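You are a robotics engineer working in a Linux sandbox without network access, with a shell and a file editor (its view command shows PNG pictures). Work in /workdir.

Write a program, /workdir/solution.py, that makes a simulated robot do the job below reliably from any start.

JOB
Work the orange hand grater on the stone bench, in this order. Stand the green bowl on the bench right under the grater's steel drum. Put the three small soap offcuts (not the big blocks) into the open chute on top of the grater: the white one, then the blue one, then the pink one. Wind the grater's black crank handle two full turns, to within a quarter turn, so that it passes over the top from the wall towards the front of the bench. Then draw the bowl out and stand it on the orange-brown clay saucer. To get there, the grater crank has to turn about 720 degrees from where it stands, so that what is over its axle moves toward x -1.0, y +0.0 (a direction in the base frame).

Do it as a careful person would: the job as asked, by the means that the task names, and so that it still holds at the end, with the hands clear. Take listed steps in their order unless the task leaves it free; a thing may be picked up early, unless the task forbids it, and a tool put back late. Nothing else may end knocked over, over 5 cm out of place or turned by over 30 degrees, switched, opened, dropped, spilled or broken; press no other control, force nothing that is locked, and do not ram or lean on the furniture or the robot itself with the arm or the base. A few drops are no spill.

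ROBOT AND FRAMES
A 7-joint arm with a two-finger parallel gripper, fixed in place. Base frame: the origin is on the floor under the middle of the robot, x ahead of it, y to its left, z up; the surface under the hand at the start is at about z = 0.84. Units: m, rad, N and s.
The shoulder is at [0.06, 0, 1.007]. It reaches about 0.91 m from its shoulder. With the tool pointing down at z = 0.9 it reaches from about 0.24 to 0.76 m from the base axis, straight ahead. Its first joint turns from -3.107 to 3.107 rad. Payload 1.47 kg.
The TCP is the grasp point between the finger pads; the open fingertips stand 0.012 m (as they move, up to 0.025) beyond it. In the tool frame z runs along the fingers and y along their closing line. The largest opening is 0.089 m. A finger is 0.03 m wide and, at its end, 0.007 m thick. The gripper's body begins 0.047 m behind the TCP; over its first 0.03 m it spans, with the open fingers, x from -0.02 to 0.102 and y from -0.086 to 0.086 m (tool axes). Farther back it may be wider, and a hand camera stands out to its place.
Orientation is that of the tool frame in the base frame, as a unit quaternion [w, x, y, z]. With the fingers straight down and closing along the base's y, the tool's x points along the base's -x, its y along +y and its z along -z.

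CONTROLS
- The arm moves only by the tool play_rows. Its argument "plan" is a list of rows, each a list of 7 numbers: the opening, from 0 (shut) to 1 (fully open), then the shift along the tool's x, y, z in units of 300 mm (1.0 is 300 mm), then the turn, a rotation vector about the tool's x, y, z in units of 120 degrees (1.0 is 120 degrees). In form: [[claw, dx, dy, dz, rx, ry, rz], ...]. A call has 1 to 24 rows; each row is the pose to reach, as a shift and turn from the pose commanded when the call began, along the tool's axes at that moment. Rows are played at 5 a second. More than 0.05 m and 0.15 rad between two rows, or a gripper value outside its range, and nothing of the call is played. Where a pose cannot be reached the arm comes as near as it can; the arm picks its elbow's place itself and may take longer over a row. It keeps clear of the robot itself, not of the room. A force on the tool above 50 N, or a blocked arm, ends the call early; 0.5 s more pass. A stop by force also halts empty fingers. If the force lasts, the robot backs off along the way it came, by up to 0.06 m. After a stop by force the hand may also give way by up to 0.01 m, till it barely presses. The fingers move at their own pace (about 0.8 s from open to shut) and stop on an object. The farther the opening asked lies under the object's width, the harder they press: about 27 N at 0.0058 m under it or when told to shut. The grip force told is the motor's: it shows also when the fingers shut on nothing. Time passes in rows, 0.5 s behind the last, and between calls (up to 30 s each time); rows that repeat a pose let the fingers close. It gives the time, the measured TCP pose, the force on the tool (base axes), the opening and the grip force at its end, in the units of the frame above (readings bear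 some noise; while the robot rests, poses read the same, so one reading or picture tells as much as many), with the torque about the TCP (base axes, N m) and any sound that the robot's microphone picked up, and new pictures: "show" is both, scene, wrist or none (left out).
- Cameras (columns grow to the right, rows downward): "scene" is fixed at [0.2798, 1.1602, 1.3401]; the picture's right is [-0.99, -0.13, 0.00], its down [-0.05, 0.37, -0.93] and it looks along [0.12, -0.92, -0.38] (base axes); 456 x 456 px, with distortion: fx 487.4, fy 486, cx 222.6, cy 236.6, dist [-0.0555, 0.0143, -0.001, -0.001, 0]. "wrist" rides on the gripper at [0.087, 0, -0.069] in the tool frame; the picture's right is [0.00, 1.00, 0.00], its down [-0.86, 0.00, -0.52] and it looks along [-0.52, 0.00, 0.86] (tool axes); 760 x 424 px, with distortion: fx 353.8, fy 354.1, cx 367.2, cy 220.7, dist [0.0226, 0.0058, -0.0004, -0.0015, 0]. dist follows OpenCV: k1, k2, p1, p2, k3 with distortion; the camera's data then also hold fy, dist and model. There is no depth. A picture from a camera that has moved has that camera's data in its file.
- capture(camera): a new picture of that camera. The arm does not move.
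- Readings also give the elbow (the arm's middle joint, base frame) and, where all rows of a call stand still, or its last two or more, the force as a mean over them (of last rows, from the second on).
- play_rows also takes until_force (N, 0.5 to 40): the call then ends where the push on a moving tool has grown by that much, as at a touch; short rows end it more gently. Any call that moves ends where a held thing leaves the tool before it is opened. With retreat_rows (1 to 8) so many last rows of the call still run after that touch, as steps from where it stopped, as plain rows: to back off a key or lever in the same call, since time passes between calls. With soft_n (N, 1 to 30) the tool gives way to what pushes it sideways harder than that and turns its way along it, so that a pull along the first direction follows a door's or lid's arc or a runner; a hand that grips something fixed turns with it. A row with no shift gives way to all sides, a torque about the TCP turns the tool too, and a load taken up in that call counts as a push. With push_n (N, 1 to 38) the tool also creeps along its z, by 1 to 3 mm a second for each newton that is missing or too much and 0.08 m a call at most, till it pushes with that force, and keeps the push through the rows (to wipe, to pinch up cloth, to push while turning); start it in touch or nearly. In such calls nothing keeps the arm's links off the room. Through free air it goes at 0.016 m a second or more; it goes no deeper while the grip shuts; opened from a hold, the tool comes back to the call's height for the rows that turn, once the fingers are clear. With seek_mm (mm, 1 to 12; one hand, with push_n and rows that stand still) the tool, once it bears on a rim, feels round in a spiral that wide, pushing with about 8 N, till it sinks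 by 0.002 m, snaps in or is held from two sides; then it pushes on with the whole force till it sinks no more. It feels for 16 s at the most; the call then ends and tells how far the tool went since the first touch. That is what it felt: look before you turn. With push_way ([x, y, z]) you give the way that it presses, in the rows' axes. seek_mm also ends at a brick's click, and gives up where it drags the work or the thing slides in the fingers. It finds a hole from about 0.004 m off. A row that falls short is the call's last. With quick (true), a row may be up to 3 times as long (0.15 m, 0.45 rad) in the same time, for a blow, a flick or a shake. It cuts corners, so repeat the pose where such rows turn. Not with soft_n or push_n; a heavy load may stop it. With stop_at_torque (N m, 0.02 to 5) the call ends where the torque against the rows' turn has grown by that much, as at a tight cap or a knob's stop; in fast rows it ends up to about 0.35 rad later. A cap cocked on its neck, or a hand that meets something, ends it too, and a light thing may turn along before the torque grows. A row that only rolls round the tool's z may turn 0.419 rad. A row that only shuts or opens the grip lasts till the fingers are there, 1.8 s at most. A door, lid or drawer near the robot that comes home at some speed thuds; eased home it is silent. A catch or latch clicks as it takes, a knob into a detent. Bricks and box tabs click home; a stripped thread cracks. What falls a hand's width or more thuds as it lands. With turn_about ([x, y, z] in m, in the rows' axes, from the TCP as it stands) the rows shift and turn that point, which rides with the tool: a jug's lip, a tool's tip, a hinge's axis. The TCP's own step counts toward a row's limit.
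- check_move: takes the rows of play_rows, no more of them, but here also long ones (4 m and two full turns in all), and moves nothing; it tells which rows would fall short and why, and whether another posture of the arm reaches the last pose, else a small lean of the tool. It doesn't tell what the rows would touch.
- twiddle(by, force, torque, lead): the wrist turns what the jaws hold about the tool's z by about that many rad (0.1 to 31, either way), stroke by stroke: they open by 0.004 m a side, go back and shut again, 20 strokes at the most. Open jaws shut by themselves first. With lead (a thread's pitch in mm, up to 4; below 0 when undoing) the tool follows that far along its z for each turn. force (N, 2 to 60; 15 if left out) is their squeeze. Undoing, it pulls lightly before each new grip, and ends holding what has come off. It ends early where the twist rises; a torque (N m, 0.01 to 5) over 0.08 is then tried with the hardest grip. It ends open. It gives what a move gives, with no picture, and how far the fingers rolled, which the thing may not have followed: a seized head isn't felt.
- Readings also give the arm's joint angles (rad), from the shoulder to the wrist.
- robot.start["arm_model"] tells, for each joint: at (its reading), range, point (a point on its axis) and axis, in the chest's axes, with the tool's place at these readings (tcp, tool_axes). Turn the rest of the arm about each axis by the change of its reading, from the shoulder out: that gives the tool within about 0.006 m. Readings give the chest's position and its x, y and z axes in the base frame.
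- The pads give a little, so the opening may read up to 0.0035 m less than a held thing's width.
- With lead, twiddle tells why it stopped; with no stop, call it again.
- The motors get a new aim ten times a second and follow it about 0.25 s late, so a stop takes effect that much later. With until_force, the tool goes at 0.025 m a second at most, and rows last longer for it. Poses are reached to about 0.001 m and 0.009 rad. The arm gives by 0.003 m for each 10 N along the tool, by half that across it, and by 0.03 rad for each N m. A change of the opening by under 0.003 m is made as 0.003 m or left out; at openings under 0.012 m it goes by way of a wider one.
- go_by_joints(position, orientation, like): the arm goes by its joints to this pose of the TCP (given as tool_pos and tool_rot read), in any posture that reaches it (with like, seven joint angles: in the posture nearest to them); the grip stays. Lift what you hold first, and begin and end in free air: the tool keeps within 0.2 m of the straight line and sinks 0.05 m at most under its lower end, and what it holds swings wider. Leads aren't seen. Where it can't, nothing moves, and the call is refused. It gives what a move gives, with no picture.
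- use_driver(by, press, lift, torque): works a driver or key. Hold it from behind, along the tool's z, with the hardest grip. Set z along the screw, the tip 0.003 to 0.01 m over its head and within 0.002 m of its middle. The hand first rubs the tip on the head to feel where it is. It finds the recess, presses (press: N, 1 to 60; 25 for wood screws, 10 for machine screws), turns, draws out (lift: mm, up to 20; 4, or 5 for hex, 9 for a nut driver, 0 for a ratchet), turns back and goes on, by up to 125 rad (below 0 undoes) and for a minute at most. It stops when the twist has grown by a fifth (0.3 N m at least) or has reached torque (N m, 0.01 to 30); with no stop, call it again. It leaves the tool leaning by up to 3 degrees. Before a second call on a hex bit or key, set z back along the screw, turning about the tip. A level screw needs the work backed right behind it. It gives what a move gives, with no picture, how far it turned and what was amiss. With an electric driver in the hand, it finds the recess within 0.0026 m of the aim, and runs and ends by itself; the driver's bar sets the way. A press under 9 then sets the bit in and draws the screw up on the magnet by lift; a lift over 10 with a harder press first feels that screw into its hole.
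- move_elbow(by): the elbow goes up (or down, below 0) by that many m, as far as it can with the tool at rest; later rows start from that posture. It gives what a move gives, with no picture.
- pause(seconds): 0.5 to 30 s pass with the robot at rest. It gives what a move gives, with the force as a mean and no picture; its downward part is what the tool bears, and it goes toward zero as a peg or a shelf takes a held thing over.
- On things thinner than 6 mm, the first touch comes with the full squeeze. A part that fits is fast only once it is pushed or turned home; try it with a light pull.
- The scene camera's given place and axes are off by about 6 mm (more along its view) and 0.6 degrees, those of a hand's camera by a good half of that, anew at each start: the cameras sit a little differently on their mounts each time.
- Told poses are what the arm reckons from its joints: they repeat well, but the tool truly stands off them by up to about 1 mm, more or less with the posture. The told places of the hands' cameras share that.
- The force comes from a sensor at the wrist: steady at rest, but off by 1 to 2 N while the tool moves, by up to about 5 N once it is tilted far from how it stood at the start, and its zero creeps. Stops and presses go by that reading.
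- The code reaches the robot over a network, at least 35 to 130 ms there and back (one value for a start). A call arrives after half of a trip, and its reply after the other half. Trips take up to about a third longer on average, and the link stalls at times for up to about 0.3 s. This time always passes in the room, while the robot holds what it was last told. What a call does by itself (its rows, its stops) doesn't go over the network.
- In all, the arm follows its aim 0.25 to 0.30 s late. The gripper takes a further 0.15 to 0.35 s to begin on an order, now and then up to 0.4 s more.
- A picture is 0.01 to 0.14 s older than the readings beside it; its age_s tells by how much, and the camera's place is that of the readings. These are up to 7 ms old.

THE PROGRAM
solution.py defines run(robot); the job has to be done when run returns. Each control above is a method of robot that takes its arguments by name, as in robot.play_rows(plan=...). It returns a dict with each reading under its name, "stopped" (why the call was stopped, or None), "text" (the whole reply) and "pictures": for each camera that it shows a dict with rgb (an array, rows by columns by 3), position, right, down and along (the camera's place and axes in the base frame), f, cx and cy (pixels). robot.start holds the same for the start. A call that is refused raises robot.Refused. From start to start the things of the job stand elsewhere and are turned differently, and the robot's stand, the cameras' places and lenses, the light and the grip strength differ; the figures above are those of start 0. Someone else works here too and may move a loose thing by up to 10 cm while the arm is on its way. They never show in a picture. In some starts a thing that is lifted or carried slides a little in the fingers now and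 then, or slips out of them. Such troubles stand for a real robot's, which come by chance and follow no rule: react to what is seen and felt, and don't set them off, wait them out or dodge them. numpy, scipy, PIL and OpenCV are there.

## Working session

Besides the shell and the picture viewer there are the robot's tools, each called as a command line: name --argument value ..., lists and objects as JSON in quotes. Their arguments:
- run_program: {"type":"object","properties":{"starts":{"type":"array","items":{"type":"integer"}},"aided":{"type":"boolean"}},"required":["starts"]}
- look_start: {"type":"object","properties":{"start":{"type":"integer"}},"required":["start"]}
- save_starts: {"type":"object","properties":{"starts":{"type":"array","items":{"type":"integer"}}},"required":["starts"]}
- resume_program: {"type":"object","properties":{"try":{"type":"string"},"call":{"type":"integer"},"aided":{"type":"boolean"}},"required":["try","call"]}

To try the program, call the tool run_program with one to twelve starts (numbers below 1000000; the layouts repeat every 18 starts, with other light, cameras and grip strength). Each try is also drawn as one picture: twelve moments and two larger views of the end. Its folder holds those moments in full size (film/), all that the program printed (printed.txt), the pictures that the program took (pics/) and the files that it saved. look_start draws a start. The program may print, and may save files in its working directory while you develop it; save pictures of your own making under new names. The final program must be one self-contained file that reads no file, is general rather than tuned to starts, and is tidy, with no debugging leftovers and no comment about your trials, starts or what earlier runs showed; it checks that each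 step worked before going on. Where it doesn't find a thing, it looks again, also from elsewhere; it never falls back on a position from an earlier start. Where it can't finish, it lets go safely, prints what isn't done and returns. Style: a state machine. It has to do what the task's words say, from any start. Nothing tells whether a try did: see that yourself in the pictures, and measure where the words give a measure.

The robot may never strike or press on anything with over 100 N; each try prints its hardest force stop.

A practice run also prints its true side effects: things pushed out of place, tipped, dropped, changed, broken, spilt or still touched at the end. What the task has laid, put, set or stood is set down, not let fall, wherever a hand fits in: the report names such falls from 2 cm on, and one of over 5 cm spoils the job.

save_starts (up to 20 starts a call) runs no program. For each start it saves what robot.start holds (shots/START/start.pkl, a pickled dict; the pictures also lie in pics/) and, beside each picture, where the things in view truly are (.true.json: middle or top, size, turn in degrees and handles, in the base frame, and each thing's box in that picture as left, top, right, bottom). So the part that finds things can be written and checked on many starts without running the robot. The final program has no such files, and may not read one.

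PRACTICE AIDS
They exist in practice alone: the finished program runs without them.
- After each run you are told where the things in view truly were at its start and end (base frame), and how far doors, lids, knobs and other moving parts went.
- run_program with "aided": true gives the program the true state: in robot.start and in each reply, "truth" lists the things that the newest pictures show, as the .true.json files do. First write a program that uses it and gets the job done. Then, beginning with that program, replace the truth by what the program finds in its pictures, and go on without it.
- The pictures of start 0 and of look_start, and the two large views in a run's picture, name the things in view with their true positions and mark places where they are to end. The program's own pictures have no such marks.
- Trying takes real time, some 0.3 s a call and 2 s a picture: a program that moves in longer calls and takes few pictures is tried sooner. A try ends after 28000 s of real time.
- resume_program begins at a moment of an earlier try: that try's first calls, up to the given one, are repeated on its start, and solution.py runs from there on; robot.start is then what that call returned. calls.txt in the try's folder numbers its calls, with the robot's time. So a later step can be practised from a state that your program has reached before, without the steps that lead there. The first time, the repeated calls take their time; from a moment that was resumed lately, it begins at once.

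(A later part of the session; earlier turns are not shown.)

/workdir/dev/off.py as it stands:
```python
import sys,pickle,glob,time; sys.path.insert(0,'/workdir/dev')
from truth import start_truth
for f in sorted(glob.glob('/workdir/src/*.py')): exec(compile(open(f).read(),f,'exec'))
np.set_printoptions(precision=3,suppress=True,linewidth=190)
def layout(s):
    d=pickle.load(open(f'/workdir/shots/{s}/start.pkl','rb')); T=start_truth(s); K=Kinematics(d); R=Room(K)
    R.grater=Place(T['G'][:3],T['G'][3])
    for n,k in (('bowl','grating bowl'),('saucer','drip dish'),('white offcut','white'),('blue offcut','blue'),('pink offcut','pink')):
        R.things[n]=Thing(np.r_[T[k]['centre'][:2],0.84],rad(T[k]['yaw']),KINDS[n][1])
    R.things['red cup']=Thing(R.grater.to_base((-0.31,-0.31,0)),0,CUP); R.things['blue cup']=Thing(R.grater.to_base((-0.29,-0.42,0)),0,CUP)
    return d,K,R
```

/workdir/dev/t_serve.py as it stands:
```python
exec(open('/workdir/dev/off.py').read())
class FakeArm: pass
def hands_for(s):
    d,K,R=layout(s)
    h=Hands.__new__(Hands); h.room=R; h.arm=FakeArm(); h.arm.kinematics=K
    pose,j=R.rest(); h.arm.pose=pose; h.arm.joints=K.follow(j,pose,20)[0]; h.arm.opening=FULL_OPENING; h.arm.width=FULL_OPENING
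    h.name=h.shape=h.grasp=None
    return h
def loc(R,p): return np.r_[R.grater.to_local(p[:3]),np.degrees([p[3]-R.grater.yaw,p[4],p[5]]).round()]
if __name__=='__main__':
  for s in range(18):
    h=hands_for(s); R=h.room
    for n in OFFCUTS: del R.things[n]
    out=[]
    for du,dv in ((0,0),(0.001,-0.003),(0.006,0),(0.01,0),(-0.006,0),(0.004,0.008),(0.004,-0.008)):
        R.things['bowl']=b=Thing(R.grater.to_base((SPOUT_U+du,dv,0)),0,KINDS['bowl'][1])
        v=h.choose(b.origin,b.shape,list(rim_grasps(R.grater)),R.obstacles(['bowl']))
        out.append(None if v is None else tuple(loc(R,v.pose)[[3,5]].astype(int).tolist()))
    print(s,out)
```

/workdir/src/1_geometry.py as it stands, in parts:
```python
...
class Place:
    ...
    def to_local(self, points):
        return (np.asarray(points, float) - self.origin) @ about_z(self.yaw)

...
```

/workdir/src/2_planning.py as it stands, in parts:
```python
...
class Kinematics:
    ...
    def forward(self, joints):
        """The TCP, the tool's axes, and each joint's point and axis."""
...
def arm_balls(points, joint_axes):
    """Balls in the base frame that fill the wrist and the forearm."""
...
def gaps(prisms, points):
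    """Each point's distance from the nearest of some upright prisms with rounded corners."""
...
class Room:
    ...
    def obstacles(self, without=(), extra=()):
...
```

View /workdir/dev/o.png

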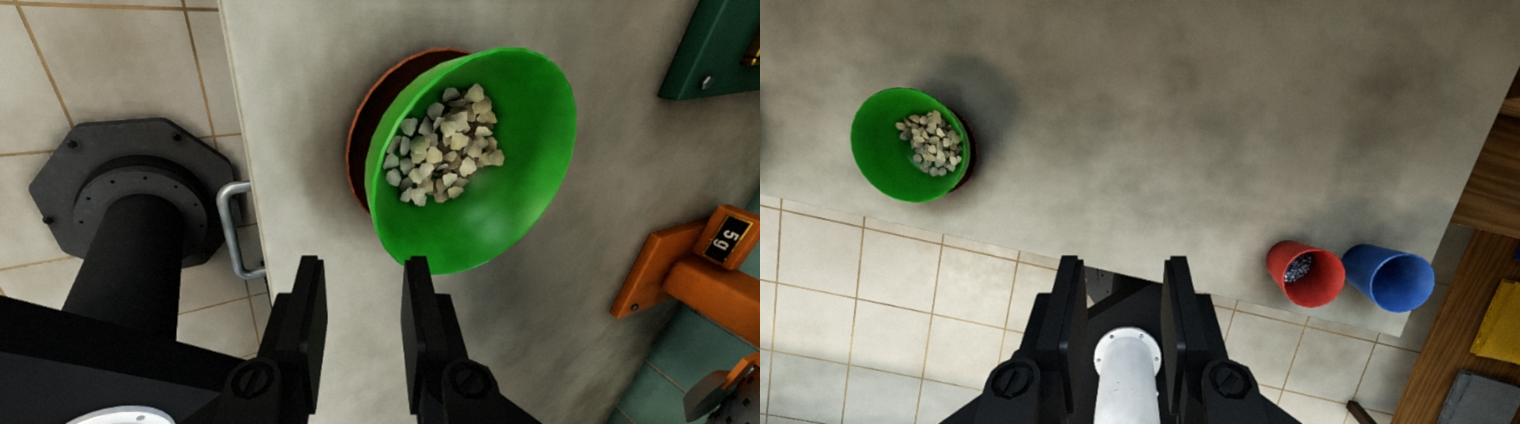

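```bash
cd /workdir && grep -n "^#2[89] \|^#3[078] \|SHORT" runs/019_start53/log.txt | cut -c1-190 | head; n=$(grep -n "== place_bowl" runs/019_start53/log.txt | head -1 | cut -d: -f1); sed -n "$n,$((n+42))p" runs/019_start53/log.txt | grep -v "capture\|   see\|== choose\|== travel\|^!! [ts]" | sed 's/  */ /g' | cut -c1-150; cat > /tmp/t9.py <<'EOF'
exec(open('/workdir/dev/t_serve.py').read().split("if __name__")[0])
h=hands_for(17); R=h.room; K=h.arm.kinematics
for q in ([-0.54,0.86,0.5,1.12,-0.4,1.23,2.36],):
    tcp,tool,pts,ax=K.forward(np.array(q)); b=arm_balls(pts,ax)
    print(R.grater.to_local(tcp)); print(np.c_[R.grater.to_local(b[:,:3]),gaps(R.obstacles(),b[:,:3])-b[:,3]]); print(R.grater.to_local(pts))
EOF
python /tmp/t9.py; ls runs/019_start53/film
```

```text
70:#28 t58 n2 [  0.044   0.213   0.07  -93.      0.      0.   ] w0.0800 F[-0.6  0.2  0.8] q[-0.54  0.84  0.52  1.06 -0.4   1.33  2.35]   
71:#29 t61 n12 [  0.047   0.22    0.04  -93.     -1.      1.   ] w0.0800 F[ 0.  -0.1  0.4] q[-0.54  0.86  0.5   1.12 -0.4   1.23  2.36] 6.0 the arm fell short 
76:#30 t65 n17 [  0.044   0.214   0.105 -93.     -0.     -0.   ] w0.0800 F[-0.3  0.   0.4] q[-0.5   0.84  0.49  0.95 -0.36  1.43  2.32] 12.0 the arm fell short 
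98:#37 t83 n2 [  0.043   0.215   0.07  -93.     -0.      0.   ] w0.0800 F[-0.1  0.   0.4] q[-0.55  0.85  0.55  1.05 -0.42  1.34  2.35]   
99:#38 t86 n12 [  0.046   0.22    0.041 -93.     -1.      1.   ] w0.0800 F[-0.6  0.   0.5] q[-0.56  0.86  0.53  1.12 -0.43  1.23  2.37] 6.0 the arm fell short 
== place_bowl
== pick_bowl
== pick bowl
== rest
#55 t128 n13 [-0.215 -0.048 0.422 15. 20. -0. ] w0.0800 F[-0.3 0.3 0.7] q[-0.42 -0.61 -0.06 1.83 -0.06 1.57 0.06] 
 visit [ -0.357 -0.017 0.064 -135. 0. 22. ] open 0.027 door [-0.357 -0.017 0.089] 0.4s
#57 t133 n2 [-0.215 -0.048 0.421 15. 20. -0. ] w0.0272 F[-0.1 0.3 0.5] q[-0.42 -0.61 -0.06 1.83 -0.06 1.57 0.06] 
#58 t138 n20 [ -0.342 -0.005 0.21 -101. 5. 17. ] w0.0272 F[-0.6 0.2 0.4] q[-0.35 -1.06 0.28 2.6 -0.04 1.43 2.37] 
#59 t140 n6 [ -0.376 0.006 0.155 -130. 1. 21. ] w0.0272 F[-0.8 0.3 0.2] q[-0.23 -1.07 0.4 2.72 -0.02 1.42 3.06] the arm fell short 
!! pick Trouble('the arm fell short')
!! pick_bowl Trouble('the arm fell short')
!! place_bowl Trouble('the arm fell short')
== get_clear
#60 t141 n17 [ -0.378 0.008 0.165 -131. 1. 21. ] w0.0272 F[-1. 0.3 0.3] q[-0.23 -1.06 0.4 2.69 -0.02 1.45 3.05] 12.0 the arm fell short 
== place_bowl
== pick_bowl
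== pick bowl
== rest
#61 t146 n20 [ -0.245 -0.037 0.368 -14. 16. 5. ] w0.0272 F[-0.4 0.3 0.6] q[ 0.28 -0.78 -0.31 2. -0.43 1.67 0.99] 
#62 t148 n5 [-0.212 -0.049 0.421 15. 20. -0. ] w0.0272 F[-0.1 0.6 0. ] q[ 0.43 -0.74 -0.43 1.79 -0.48 1.71 0.45] 
#63 go_by_joints {'position': [0.3432525375899275, -0.16879323840779117, 1.26], 'orientation': [0.04611543049304678, 0.9494453565768983, -0.2615336025
 visit [ -0.357 -0.017 0.064 -135. 0. 22. ] open 0.027 door [-0.357 -0.017 0.089] 0.4s
#65 t157 n20 [ -0.342 -0.006 0.21 -100. 5. 17. ] w0.0272 F[-0.3 0.1 0.6] q[-0.34 -1.06 0.26 2.6 -0.05 1.43 2.37] 
#66 t159 n6 [ -0.376 0.006 0.156 -131. 0. 21. ] w0.0272 F[-0.9 0.3 0.1] q[-0.22 -1.06 0.39 2.72 -0.02 1.42 3.06] the arm fell short 
!! pick Trouble('the arm fell short')
[0.049 0.217 0.038]
[[ 0.013  0.134  0.284  0.019]
 [-0.013  0.164  0.284  0.049]
 [-0.04   0.195  0.283  0.077]
 [-0.063  0.121  0.306  0.013]
 [-0.114  0.077  0.328  0.028]
 [-0.164  0.033  0.35   0.08 ]
 [-0.229 -0.004  0.336  0.133]
 [-0.295 -0.042  0.323  0.194]]
[[-0.533 -0.127  0.167]
 [-0.533 -0.127  0.167]
 [-0.318 -0.073  0.358]
 [-0.295 -0.042  0.323]
 [-0.013  0.164  0.284]
 [-0.013  0.164  0.284]
 [ 0.046  0.215  0.188]]
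00_0s.png
01_17s.png
02_39s.png
03_61s.png
04_96s.png
05_128s.png
06_157s.png
07_198s.png
08_270s.png
09_345s.png
10_404s.png
11_499s.png
```

```bash
cd /workdir && wc -l src/*.py dev/tail.py && cat src/1_geometry.py src/2_planning.py
```

```text
  211 src/1_geometry.py
  237 src/2_planning.py
   95 src/3_arm.py
  392 src/4_vision.py
  343 src/5_hands.py
  354 src/6_job.py
   70 dev/tail.py
 1702 total
"""Grate three soap offcuts into the green bowl and stand the bowl on the saucer.

A pose is (x, y, z, yaw, pitch, lean) in the base frame. At zero angles the fingers point down
and the hand camera is on the +x side. Pitch tips the fingers about their closing line towards
the camera's side; lean tips them along the closing line.

The grater's frame has its origin on the bench under the middle of the chute, with u towards
the wall, v to the left and h up.
"""
import itertools
from collections import Counter
from dataclasses import dataclass, replace
from functools import cached_property

import cv2
import numpy as np
from scipy.ndimage import (binary_erosion, binary_fill_holes, map_coordinates, minimum_filter,
                           uniform_filter)
from scipy.optimize import least_squares
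from scipy.spatial.transform import Rotation

rad = np.radians

BENCH_Z = 0.84
FULL_OPENING = 0.089
FINGER_HALF_WIDTH = 0.015
CAMERA_PLACE = np.array([0.087, 0.0, -0.069])
CAMERA_TILT = rad(31.2)

# The grater, in its own frame.
CHUTE_OUTER = (0.042, 0.058)
CHUTE_INNER = (0.038, 0.054)
CHUTE_BOTTOM, CHUTE_TOP = 0.2465, 0.275
DRUM_TOP = 0.248
SPOUT_U = -0.03
AXLE_H = 0.2
CRANK_RADIUS = 0.08
HANDLE_V = (-0.148, -0.08)
HANDLE_WIDTH = 0.026

# Keep-out boxes (u, u, v, v, h, h) of the grater and the other fittings of its bench.
FITTINGS = [
    (-0.048, 0.065, -0.058, 0.058, 0.172, 0.275),  # drum and chute
    (-0.039, 0.065, -0.058, 0.058, 0.150, 0.172),  # the drum's underside
    (-0.050, 0.065, 0.044, 0.058, 0.138, 0.172),  # side plate
    (-0.050, 0.000, -0.026, 0.026, 0.143, 0.155),  # spout
    (-0.017, 0.017, -0.080, -0.058, 0.183, 0.217),  # hub
    (0.065, 0.190, -0.032, 0.032, 0.180, 0.250),  # neck
    (0.110, 0.190, -0.032, 0.090, 0.000, 0.180),  # post and counter
    (0.072, 0.215, -0.068, 0.068, 0.000, 0.015),  # foot plate
    (0.000, 0.240, -0.420, -0.258, 0.220, 0.320),  # doser
    (0.000, 0.085, -0.380, -0.300, 0.155, 0.220),  # its nozzle
    (-0.035, 0.000, -0.300, -0.270, 0.235, 0.270),  # its gate lever
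    (0.045, 0.240, -0.425, -0.255, 0.320, 0.620),  # its hopper
    (-0.025, 0.170, -0.420, -0.385, 0.320, 0.450),  # its lever
    (-0.028, 0.220, 0.239, 0.401, 0.000, 0.017),  # press plate
    (0.075, 0.240, 0.265, 0.375, 0.000, 0.550),  # press lever
    (-0.030, 0.240, 0.500, 0.800, 0.000, 0.270),  # melter
    (-0.140, 0.000, 0.590, 0.680, 0.080, 0.230),  # its tap
    (0.030, 0.240, -0.250, 1.500, 0.580, 0.900),  # shelf
    (0.235, 0.500, -1.500, 1.500, 0.000, 1.000),  # wall
]
WORK_AREA = (-0.42, 0.2, -0.5, 0.66)


@dataclass(frozen=True)
class Shape:
    """A convex thing: outlines of (height, half length, half width, corner radius)."""
    levels: tuple

    @property
    def height(self):
        return self.levels[-1][0]

    @property
    def half(self):
        return np.max(self.levels, axis=0)[1:3]

    @property
    def corner(self):
        return np.max(self.levels, axis=0)[3]

    @property
    def is_round(self):
        return self.corner >= self.half[0]

    @cached_property
    def points(self):
        angles = np.linspace(0, 2 * np.pi, 48, endpoint=False) + np.pi / 48
        c, s = np.cos(angles), np.sin(angles)
        return np.vstack([np.c_[np.sign(c) * (a - r) + r * c, np.sign(s) * (b - r) + r * s,
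                                np.full(48, h)] for h, a, b, r in self.levels])


def turned_shape(*profile):
    return Shape(tuple((h, r, r, r) for h, r in profile))


def bar_shape(length, width, height, edge=0.005):
    return Shape(tuple((h, length / 2 - inset, width / 2 - inset, edge - inset)
                       for h, inset in ((0, 0.8 * edge), (0.3 * edge, 0.3 * edge), (edge, 0),
                                        (height - edge, 0), (height - 0.3 * edge, 0.3 * edge),
                                        (height, 0.8 * edge))))


OFFCUT_LENGTH, OFFCUT_WIDTH = 0.05, 0.034
OFFCUTS = ("white offcut", "blue offcut", "pink offcut")
BOWL_WALL_LEAN = rad(22)
SAUCER_FLOOR = 0.004
CHUTE = Shape(((CHUTE_BOTTOM, *CHUTE_OUTER, 0), (CHUTE_TOP, *CHUTE_OUTER, 0)))
HANDLE = Shape(tuple((HANDLE_WIDTH / 2 * (1 - np.cos(angle)), np.ptp(HANDLE_V) / 2,
                      HANDLE_WIDTH / 2 * np.sin(angle), 0) for angle in np.linspace(0, np.pi, 7)))
CUP = turned_shape((0, 0.031), (0.08, 0.0395))
BLOCK = bar_shape(0.086, 0.056, 0.039, edge=0.003)
# Each thing's colour and shape; tall ones come first because they hide the others.
KINDS = {
    "red cup": ("red", CUP),
    "blue cup": ("blue", CUP),
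    "bowl": ("green", turned_shape((0, 0.031), (0.01, 0.0445), (0.02, 0.0535), (0.03, 0.06),
                                   (0.045, 0.066), (0.0595, 0.0695))),
    "green block": ("lime", BLOCK),
    "pink block": ("pink", BLOCK),
    "saucer": ("clay", turned_shape((0, 0.04), (0.013, 0.063))),
    "pink offcut": ("pink", bar_shape(OFFCUT_LENGTH, OFFCUT_WIDTH, 0.022)),
    "blue offcut": ("blue", bar_shape(OFFCUT_LENGTH, OFFCUT_WIDTH, 0.019)),
    "white offcut": ("white", bar_shape(OFFCUT_LENGTH, OFFCUT_WIDTH, 0.016)),
    "white block": ("white", BLOCK),
}


def wrap(angle):
    return (angle + np.pi) % (2 * np.pi) - np.pi


def heading(angle):
    return np.array([np.cos(angle), np.sin(angle), 0.0])


def about_z(angle):
    c, s = np.cos(angle), np.sin(angle)
    return np.array([[c, -s, 0], [s, c, 0], [0, 0, 1]])


def axes(pose):
    """The tool's x, y and z as columns."""
    cp, sp, cl, sl = np.cos(pose[4]), np.sin(pose[4]), np.cos(pose[5]), np.sin(pose[5])
    lean = np.array([[1, 0, 0], [0, cl, -sl], [0, sl, cl]])
    pitch = np.array([[cp, 0, sp], [0, -1, 0], [sp, 0, -cp]])
    return about_z(pose[3]) @ lean @ pitch


def shifted(pose, shift):
    return np.r_[pose[:3] + shift, pose[3:]]


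def raised(pose, height):
    return shifted(pose, (0, 0, height))


def backed(pose, distance):
    return shifted(pose, -distance * axes(pose)[:, 2])


def pose_with(point, place, yaw, pitch=0.0, lean=0.0):
    """The pose that brings a point of the tool frame to a place."""
    pose = np.r_[place, yaw, pitch, lean]
    return shifted(pose, -axes(pose) @ point)


def viewing_pose(target, distance, yaw, slant=0.0):
    """The pose whose camera looks at a target, slanting from the vertical along the yaw."""
    along = heading(yaw) * np.sin(slant) - np.array([0, 0, np.cos(slant)])
    return pose_with(CAMERA_PLACE, target - distance * along, yaw, CAMERA_TILT + slant)


def fingertip(opening):
    """How far the fingertips stand beyond the TCP."""
    return np.sqrt(0.055 ** 2 - (opening / 2 - 0.009) ** 2) - 0.03


@dataclass(frozen=True)
class Place:
    """An upright frame: where the grater stands, or a thing's foot."""
    origin: np.ndarray
    yaw: float

    def to_base(self, points):
        return np.asarray(points, float) @ about_z(self.yaw).T + self.origin

    def to_local(self, points):
        return (np.asarray(points, float) - self.origin) @ about_z(self.yaw)

    def at_height(self, height):
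        return Place(self.origin + (0, 0, height), self.yaw)


@dataclass(frozen=True)
class Thing(Place):
    shape: Shape
    score: float = 1.0

    def distance_to(self, point):
        return np.linalg.norm(self.origin[:2] - point[:2])

    def prisms(self):
        """Upright prisms (middle, yaw, half sizes, corner radius) that hold the thing."""
        shape = self.shape
        levels = shape.levels if shape.is_round else \
            ((0,), (shape.height, *shape.half, shape.corner))
        return [[*self.origin[:2], self.origin[2] + (low[0] + high[0]) / 2, self.yaw, *high[1:3],
                 (high[0] - low[0]) / 2, high[3]] for low, high in zip(levels, levels[1:])]


# ---------------------------------------------------------------------------- planning

class Kinematics:
    """The arm's joints, from the model that comes with the start."""

    def __init__(self, start):
        model = start["arm_model"]
        chest, turn = np.array(start["chest position"]), np.array(start["chest axes"]).T
        self.rest, self.limits = np.array(model["at"]), np.array(model["range"])
        self.points = np.array(model["point"]) @ turn.T + chest
        self.joint_axes = np.array(model["axis"]) @ turn.T
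        self.joint_axes /= np.linalg.norm(self.joint_axes, axis=1, keepdims=True)
        self.tcp = turn @ model["tcp"] + chest
        self.tool = turn @ np.array(model["tool_axes"]).T
        self.shoulder = self.points[0]

    def azimuth(self, point):
        return np.arctan2(point[1] - self.shoulder[1], point[0] - self.shoulder[0])

    def forward(self, joints):
        """The TCP, the tool's axes, and each joint's point and axis."""
        turn, shift = np.eye(3), np.zeros(3)
        points, joint_axes = np.empty((7, 3)), np.empty((7, 3))
        for i in range(7):
            points[i], joint_axes[i] = turn @ self.points[i] + shift, turn @ self.joint_axes[i]
            step = cv2.Rodrigues(joint_axes[i] * (joints[i] - self.rest[i]))[0]
            turn, shift = step @ turn, step @ (shift - points[i]) + points[i]
        return turn @ self.tcp + shift, turn @ self.tool, points, joint_axes

    def follow(self, joints, pose, steps=6):
        """Joints for a pose by the least change, as the arm picks them, and what is missing."""
        wanted = axes(pose)
        for _ in range(steps):
            tcp, tool, points, joint_axes = self.forward(joints)
            error = np.r_[pose[:3] - tcp, 0.3 * cv2.Rodrigues(wanted @ tool.T)[0].ravel()]
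            if np.linalg.norm(error) < 5e-4:
                break
            jacobian = np.vstack([np.cross(joint_axes, tcp - points).T, 0.3 * joint_axes.T])
            change = jacobian.T @ np.linalg.solve(jacobian @ jacobian.T + 1e-4 * np.eye(6), error)
            joints = joints + change * min(1.0, 0.3 / np.abs(change).max())
        return joints, np.linalg.norm(error), points, joint_axes

    def can_reach(self, pose):
        """A quick test that the wrist, set back and aside from the TCP, is within arm's length."""
        x, y, z = (self.shoulder - backed(pose, 0.247)[:3]) @ axes(pose)
        return np.hypot(np.hypot(x, y) - 0.076, z) < 0.638

    def slack(self, joints):
        """The angle left to the nearest joint limit, or to a stretched or folded elbow."""
        return min((joints - self.limits[:, 0]).min(), (self.limits[:, 1] - joints).min(),
                   joints[3] - 0.7, 3.0 - joints[3])


def finger_balls(opening):
    """Balls (x, y, z, radius) in the tool frame that fill the fingers."""
    tip = fingertip(opening)
    return np.array([(x, side * (opening / 2 + radius), tip - depth, radius)
                     for side in (-1, 1) for x in (-0.011, 0, 0.011)
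                     for depth, radius in ((0.003, 0.004), (0.016, 0.007), (0.027, 0.007),
                                           (0.038, 0.007))])


def hand_balls(opening):
    """The same for the knuckles, the body, its connector box and the camera."""
    swing = np.arccos((opening / 2 - 0.009) / 0.055) - rad(25.5)
    knuckle = np.array([0.035 + 0.046 * np.cos(swing), -0.091 + 0.046 * np.sin(swing)])
    root = np.array([opening / 2 + 0.012, fingertip(opening) - 0.05])
    balls = [(0, side * y, z, 0.011) for side in (-1, 1)
             for y, z in (knuckle, (knuckle + root) / 2, root)]
    balls += [(x, y, -0.058, 0.012) for x in (-0.011, 0.011) for y in np.linspace(-0.043, 0.043, 6)]
    balls += [(x, y, z, 0.02) for z, half in ((-0.08, 0.009), (-0.105, 0.014), (-0.13, 0.018))
              for x in (-half, half) for y in np.linspace(-0.034, 0.034, 4)]
    balls += [(-0.047, y, z, 0.013) for y in (-0.008, 0.008) for z in (-0.09, -0.108)]
    balls += [(0, 0, z, 0.044) for z in (-0.165, -0.2, -0.24)]
    balls += [(0.087, 0, -0.076, 0.02), (0.068, 0, -0.095, 0.009), (0.05, 0, -0.11, 0.009)]
    return np.array(balls)


def load_balls(thing, pose):
    """The same for a thing that the tool holds at this pose."""
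    points = (thing.to_base(thing.shape.points[::3]) - pose[:3]) @ axes(pose)
    return np.c_[points, np.zeros(len(points))]


def placed(balls, pose):
    return np.c_[balls[:, :3] @ axes(pose).T + pose[:3], balls[:, 3]]


def arm_balls(points, joint_axes):
    """Balls in the base frame that fill the wrist and the forearm."""
    elbow, wrist = points[3], points[5]
    middles = [wrist + offset * joint_axes[5] for offset in (-0.04, 0, 0.04)]
    middles += [wrist - offset * joint_axes[4] for offset in (0.07, 0.14, 0.21)]
    middles += [(elbow + middles[-1]) / 2, elbow]
    return np.c_[middles, np.full(len(middles), 0.058)]


def gaps(prisms, points):
    """Each point's distance from the nearest of some upright prisms with rounded corners."""
    if not len(prisms):
        return np.ones(len(points))
    offset = points[:, None] - prisms[:, :3]
    c, s, corner = np.cos(prisms[:, 3]), np.sin(prisms[:, 3]), prisms[:, 7]
    a = np.abs(offset[..., 0] * c + offset[..., 1] * s) - prisms[:, 4] + corner
    b = np.abs(offset[..., 1] * c - offset[..., 0] * s) - prisms[:, 5] + corner
    side = np.hypot(np.maximum(a, 0), np.maximum(b, 0)) + np.minimum(np.maximum(a, b), 0) - corner
    up = np.abs(offset[..., 2]) - prisms[:, 6]
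    gap = np.hypot(np.maximum(side, 0), np.maximum(up, 0)) + np.minimum(np.maximum(side, up), 0)
    return gap.min(axis=1)


def gap_to(prisms, balls):
    return (gaps(prisms, balls[:, :3]) - balls[:, 3]).min()


def between(start, waypoints, step=0.04, turn=0.13, pivot=np.zeros(3)):
    """Poses in short steps through the waypoints; the tool point `pivot` goes straight."""
    poses = []
    for end in waypoints:
        a, b = (shifted(pose, axes(pose) @ pivot) for pose in (start, end))
        angle = np.abs(b[3:] - a[3:]).sum()
        length = np.linalg.norm(b[:3] - a[:3]) + angle * np.linalg.norm(pivot)
        count = int(np.ceil(max(length / step, angle / turn, 1)))
        for k in range(1, count + 1):
            middle = a + (b - a) * k / count
            poses.append(pose_with(pivot, middle[:3], *middle[3:]))
        start = end
    return poses


class Room:
    """What is known to stand where, and how much room a move leaves."""

    ROOMY = 0.02

    def __init__(self, kinematics):
        self.kinematics = kinematics
        self.grater = None
        self.crank_angle = 0.0
        self.things = {}

    def on_handle(self, angle, v):
        """A point of the handle's axis; the angle grows from the wall's side over the top."""
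        return self.grater.to_base((CRANK_RADIUS * np.cos(angle), v,
                                    AXLE_H + CRANK_RADIUS * np.sin(angle)))

    def handle(self, angle):
        foot = self.on_handle(angle, np.mean(HANDLE_V)) - (0, 0, HANDLE_WIDTH / 2)
        return Thing(foot, self.grater.yaw + np.pi / 2, HANDLE)

    def spot(self):
        return self.grater.to_base((SPOUT_U, 0, 0))

    def obstacles(self, without=(), extra=()):
        things = [thing for name, thing in self.things.items() if name not in without]
        prisms = [prism for thing in (*things, *extra) for prism in thing.prisms()]
        if self.grater is not None:
            for box in np.reshape(FITTINGS, (-1, 3, 2)):
                prisms.append([*self.grater.to_base(box.mean(axis=1)), self.grater.yaw,
                               *(box[:, 1] - box[:, 0]) / 2, 0])
            if "handle" not in without:
                prisms += self.handle(self.crank_angle).prisms()
        return np.reshape(prisms, (-1, 8))

    def hand_room(self, poses, opening, obstacles, load=None):
        """The least gap that the hand and its load leave at these poses."""
        bench = BENCH_Z if self.grater is None else self.grater.origin[2]
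        column = [*self.kinematics.shoulder[:2], bench, 0, 0.075, 0.075, 0.25, 0.075]
        ends = finger_balls(opening) if load is None else np.vstack([finger_balls(opening), load])
        body = hand_balls(opening)
        ends, body = (np.vstack([placed(balls, pose) for pose in poses]) for balls in (ends, body))
        return min(gap_to(np.vstack([obstacles, column]), np.vstack([ends, body])),
                   (body[:, 2] - body[:, 3]).min() - bench)

    def arm_room(self, joints, poses, obstacles):
        """The least gap of the arm's links, or less where it runs short of reach or joint
        travel; and the joints at the end."""
        bench = BENCH_Z if self.grater is None else self.grater.origin[2]
        enough = min(0.15, self.kinematics.slack(joints) - 0.01)
        room, balls = 1.0, []
        for pose in poses:
            joints, missing, points, joint_axes = self.kinematics.follow(joints, pose)
            slack = self.kinematics.slack(joints)
            if missing > 0.003 or slack < enough - 0.1:
                return -1.0, joints
            room = min(room, self.ROOMY + 0.15 * (slack - enough))
            balls.append(arm_balls(points, joint_axes))
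        balls = np.vstack(balls)
        return min(room, gap_to(obstacles, balls), (balls[:, 2] - balls[:, 3]).min() - bench), joints

    def unwound(self, pose):
        """The same pose, with the yaw that keeps the last joint within its half turn."""
        azimuth = self.kinematics.azimuth(pose)
        return np.r_[pose[:3], azimuth + wrap(pose[3] - azimuth), pose[4:]]

    def rest(self, azimuth=None):
        """A pose high over the bench, and the easy posture that belongs to it."""
        azimuth = self.kinematics.azimuth(self.spot()) if azimuth is None else azimuth
        place = np.r_[self.kinematics.shoulder[:2], BENCH_Z + 0.42] + 0.33 * heading(azimuth)
        return np.r_[place, azimuth, rad(20), 0], np.array([azimuth, -0.6, 0, 1.83, 0, 1.56, 0])

    def detours(self, start, end):
        """Ways from one pose to another, the plainest first."""
        yield [end]
        for lift in (0.02, 0.05, 0.1, 0.2):
            level = max(start[2], end[2], min(start[2], end[2]) + lift)
            yield [raised(start, level - start[2]), raised(end, level - end[2]), end]
            if self.grater is None:
                continue
            for lane in (-0.17, -0.26):
                a, b = (shifted(pose, heading(self.grater.yaw)
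                                * min(0, lane - self.grater.to_local(pose[:3])[0]))
                        for pose in (start, end))
                a, b = (raised(pose, max(0, min(start[2], end[2]) + lift - pose[2]))
                        for pose in (a, b))
                yield [a, b, end]
                yield [a, raised(b, level - b[2]), end]
                yield [np.r_[(a[:3] + b[:3]) / 2, (start[3:] + end[3:]) / 2], end]
                yield [np.r_[a[:3], end[3:]], b, end]

    def route(self, joints, start, end, opening, obstacles, load=None, pivot=np.zeros(3)):
        """The first roomy way, or else the roomiest: (gap, waypoints, joints at the end)."""
        wanted = min(self.ROOMY, self.hand_room([start, end], opening, obstacles, load) - 0.002)
        best = (-1.0, [end], joints)
        for waypoints in self.detours(start, end):
            room = self.hand_room(between(start, waypoints, 0.02, pivot=pivot), opening,
                                  obstacles, load)
            if room <= max(best[0], min(0.0, wanted)):
                continue
            arm, last = self.arm_room(joints, between(start, waypoints, pivot=pivot), obstacles)
            if min(room, arm) > best[0]:
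                best = (min(room, arm), waypoints, last)
            if best[0] >= wanted:
                break
        return best
```

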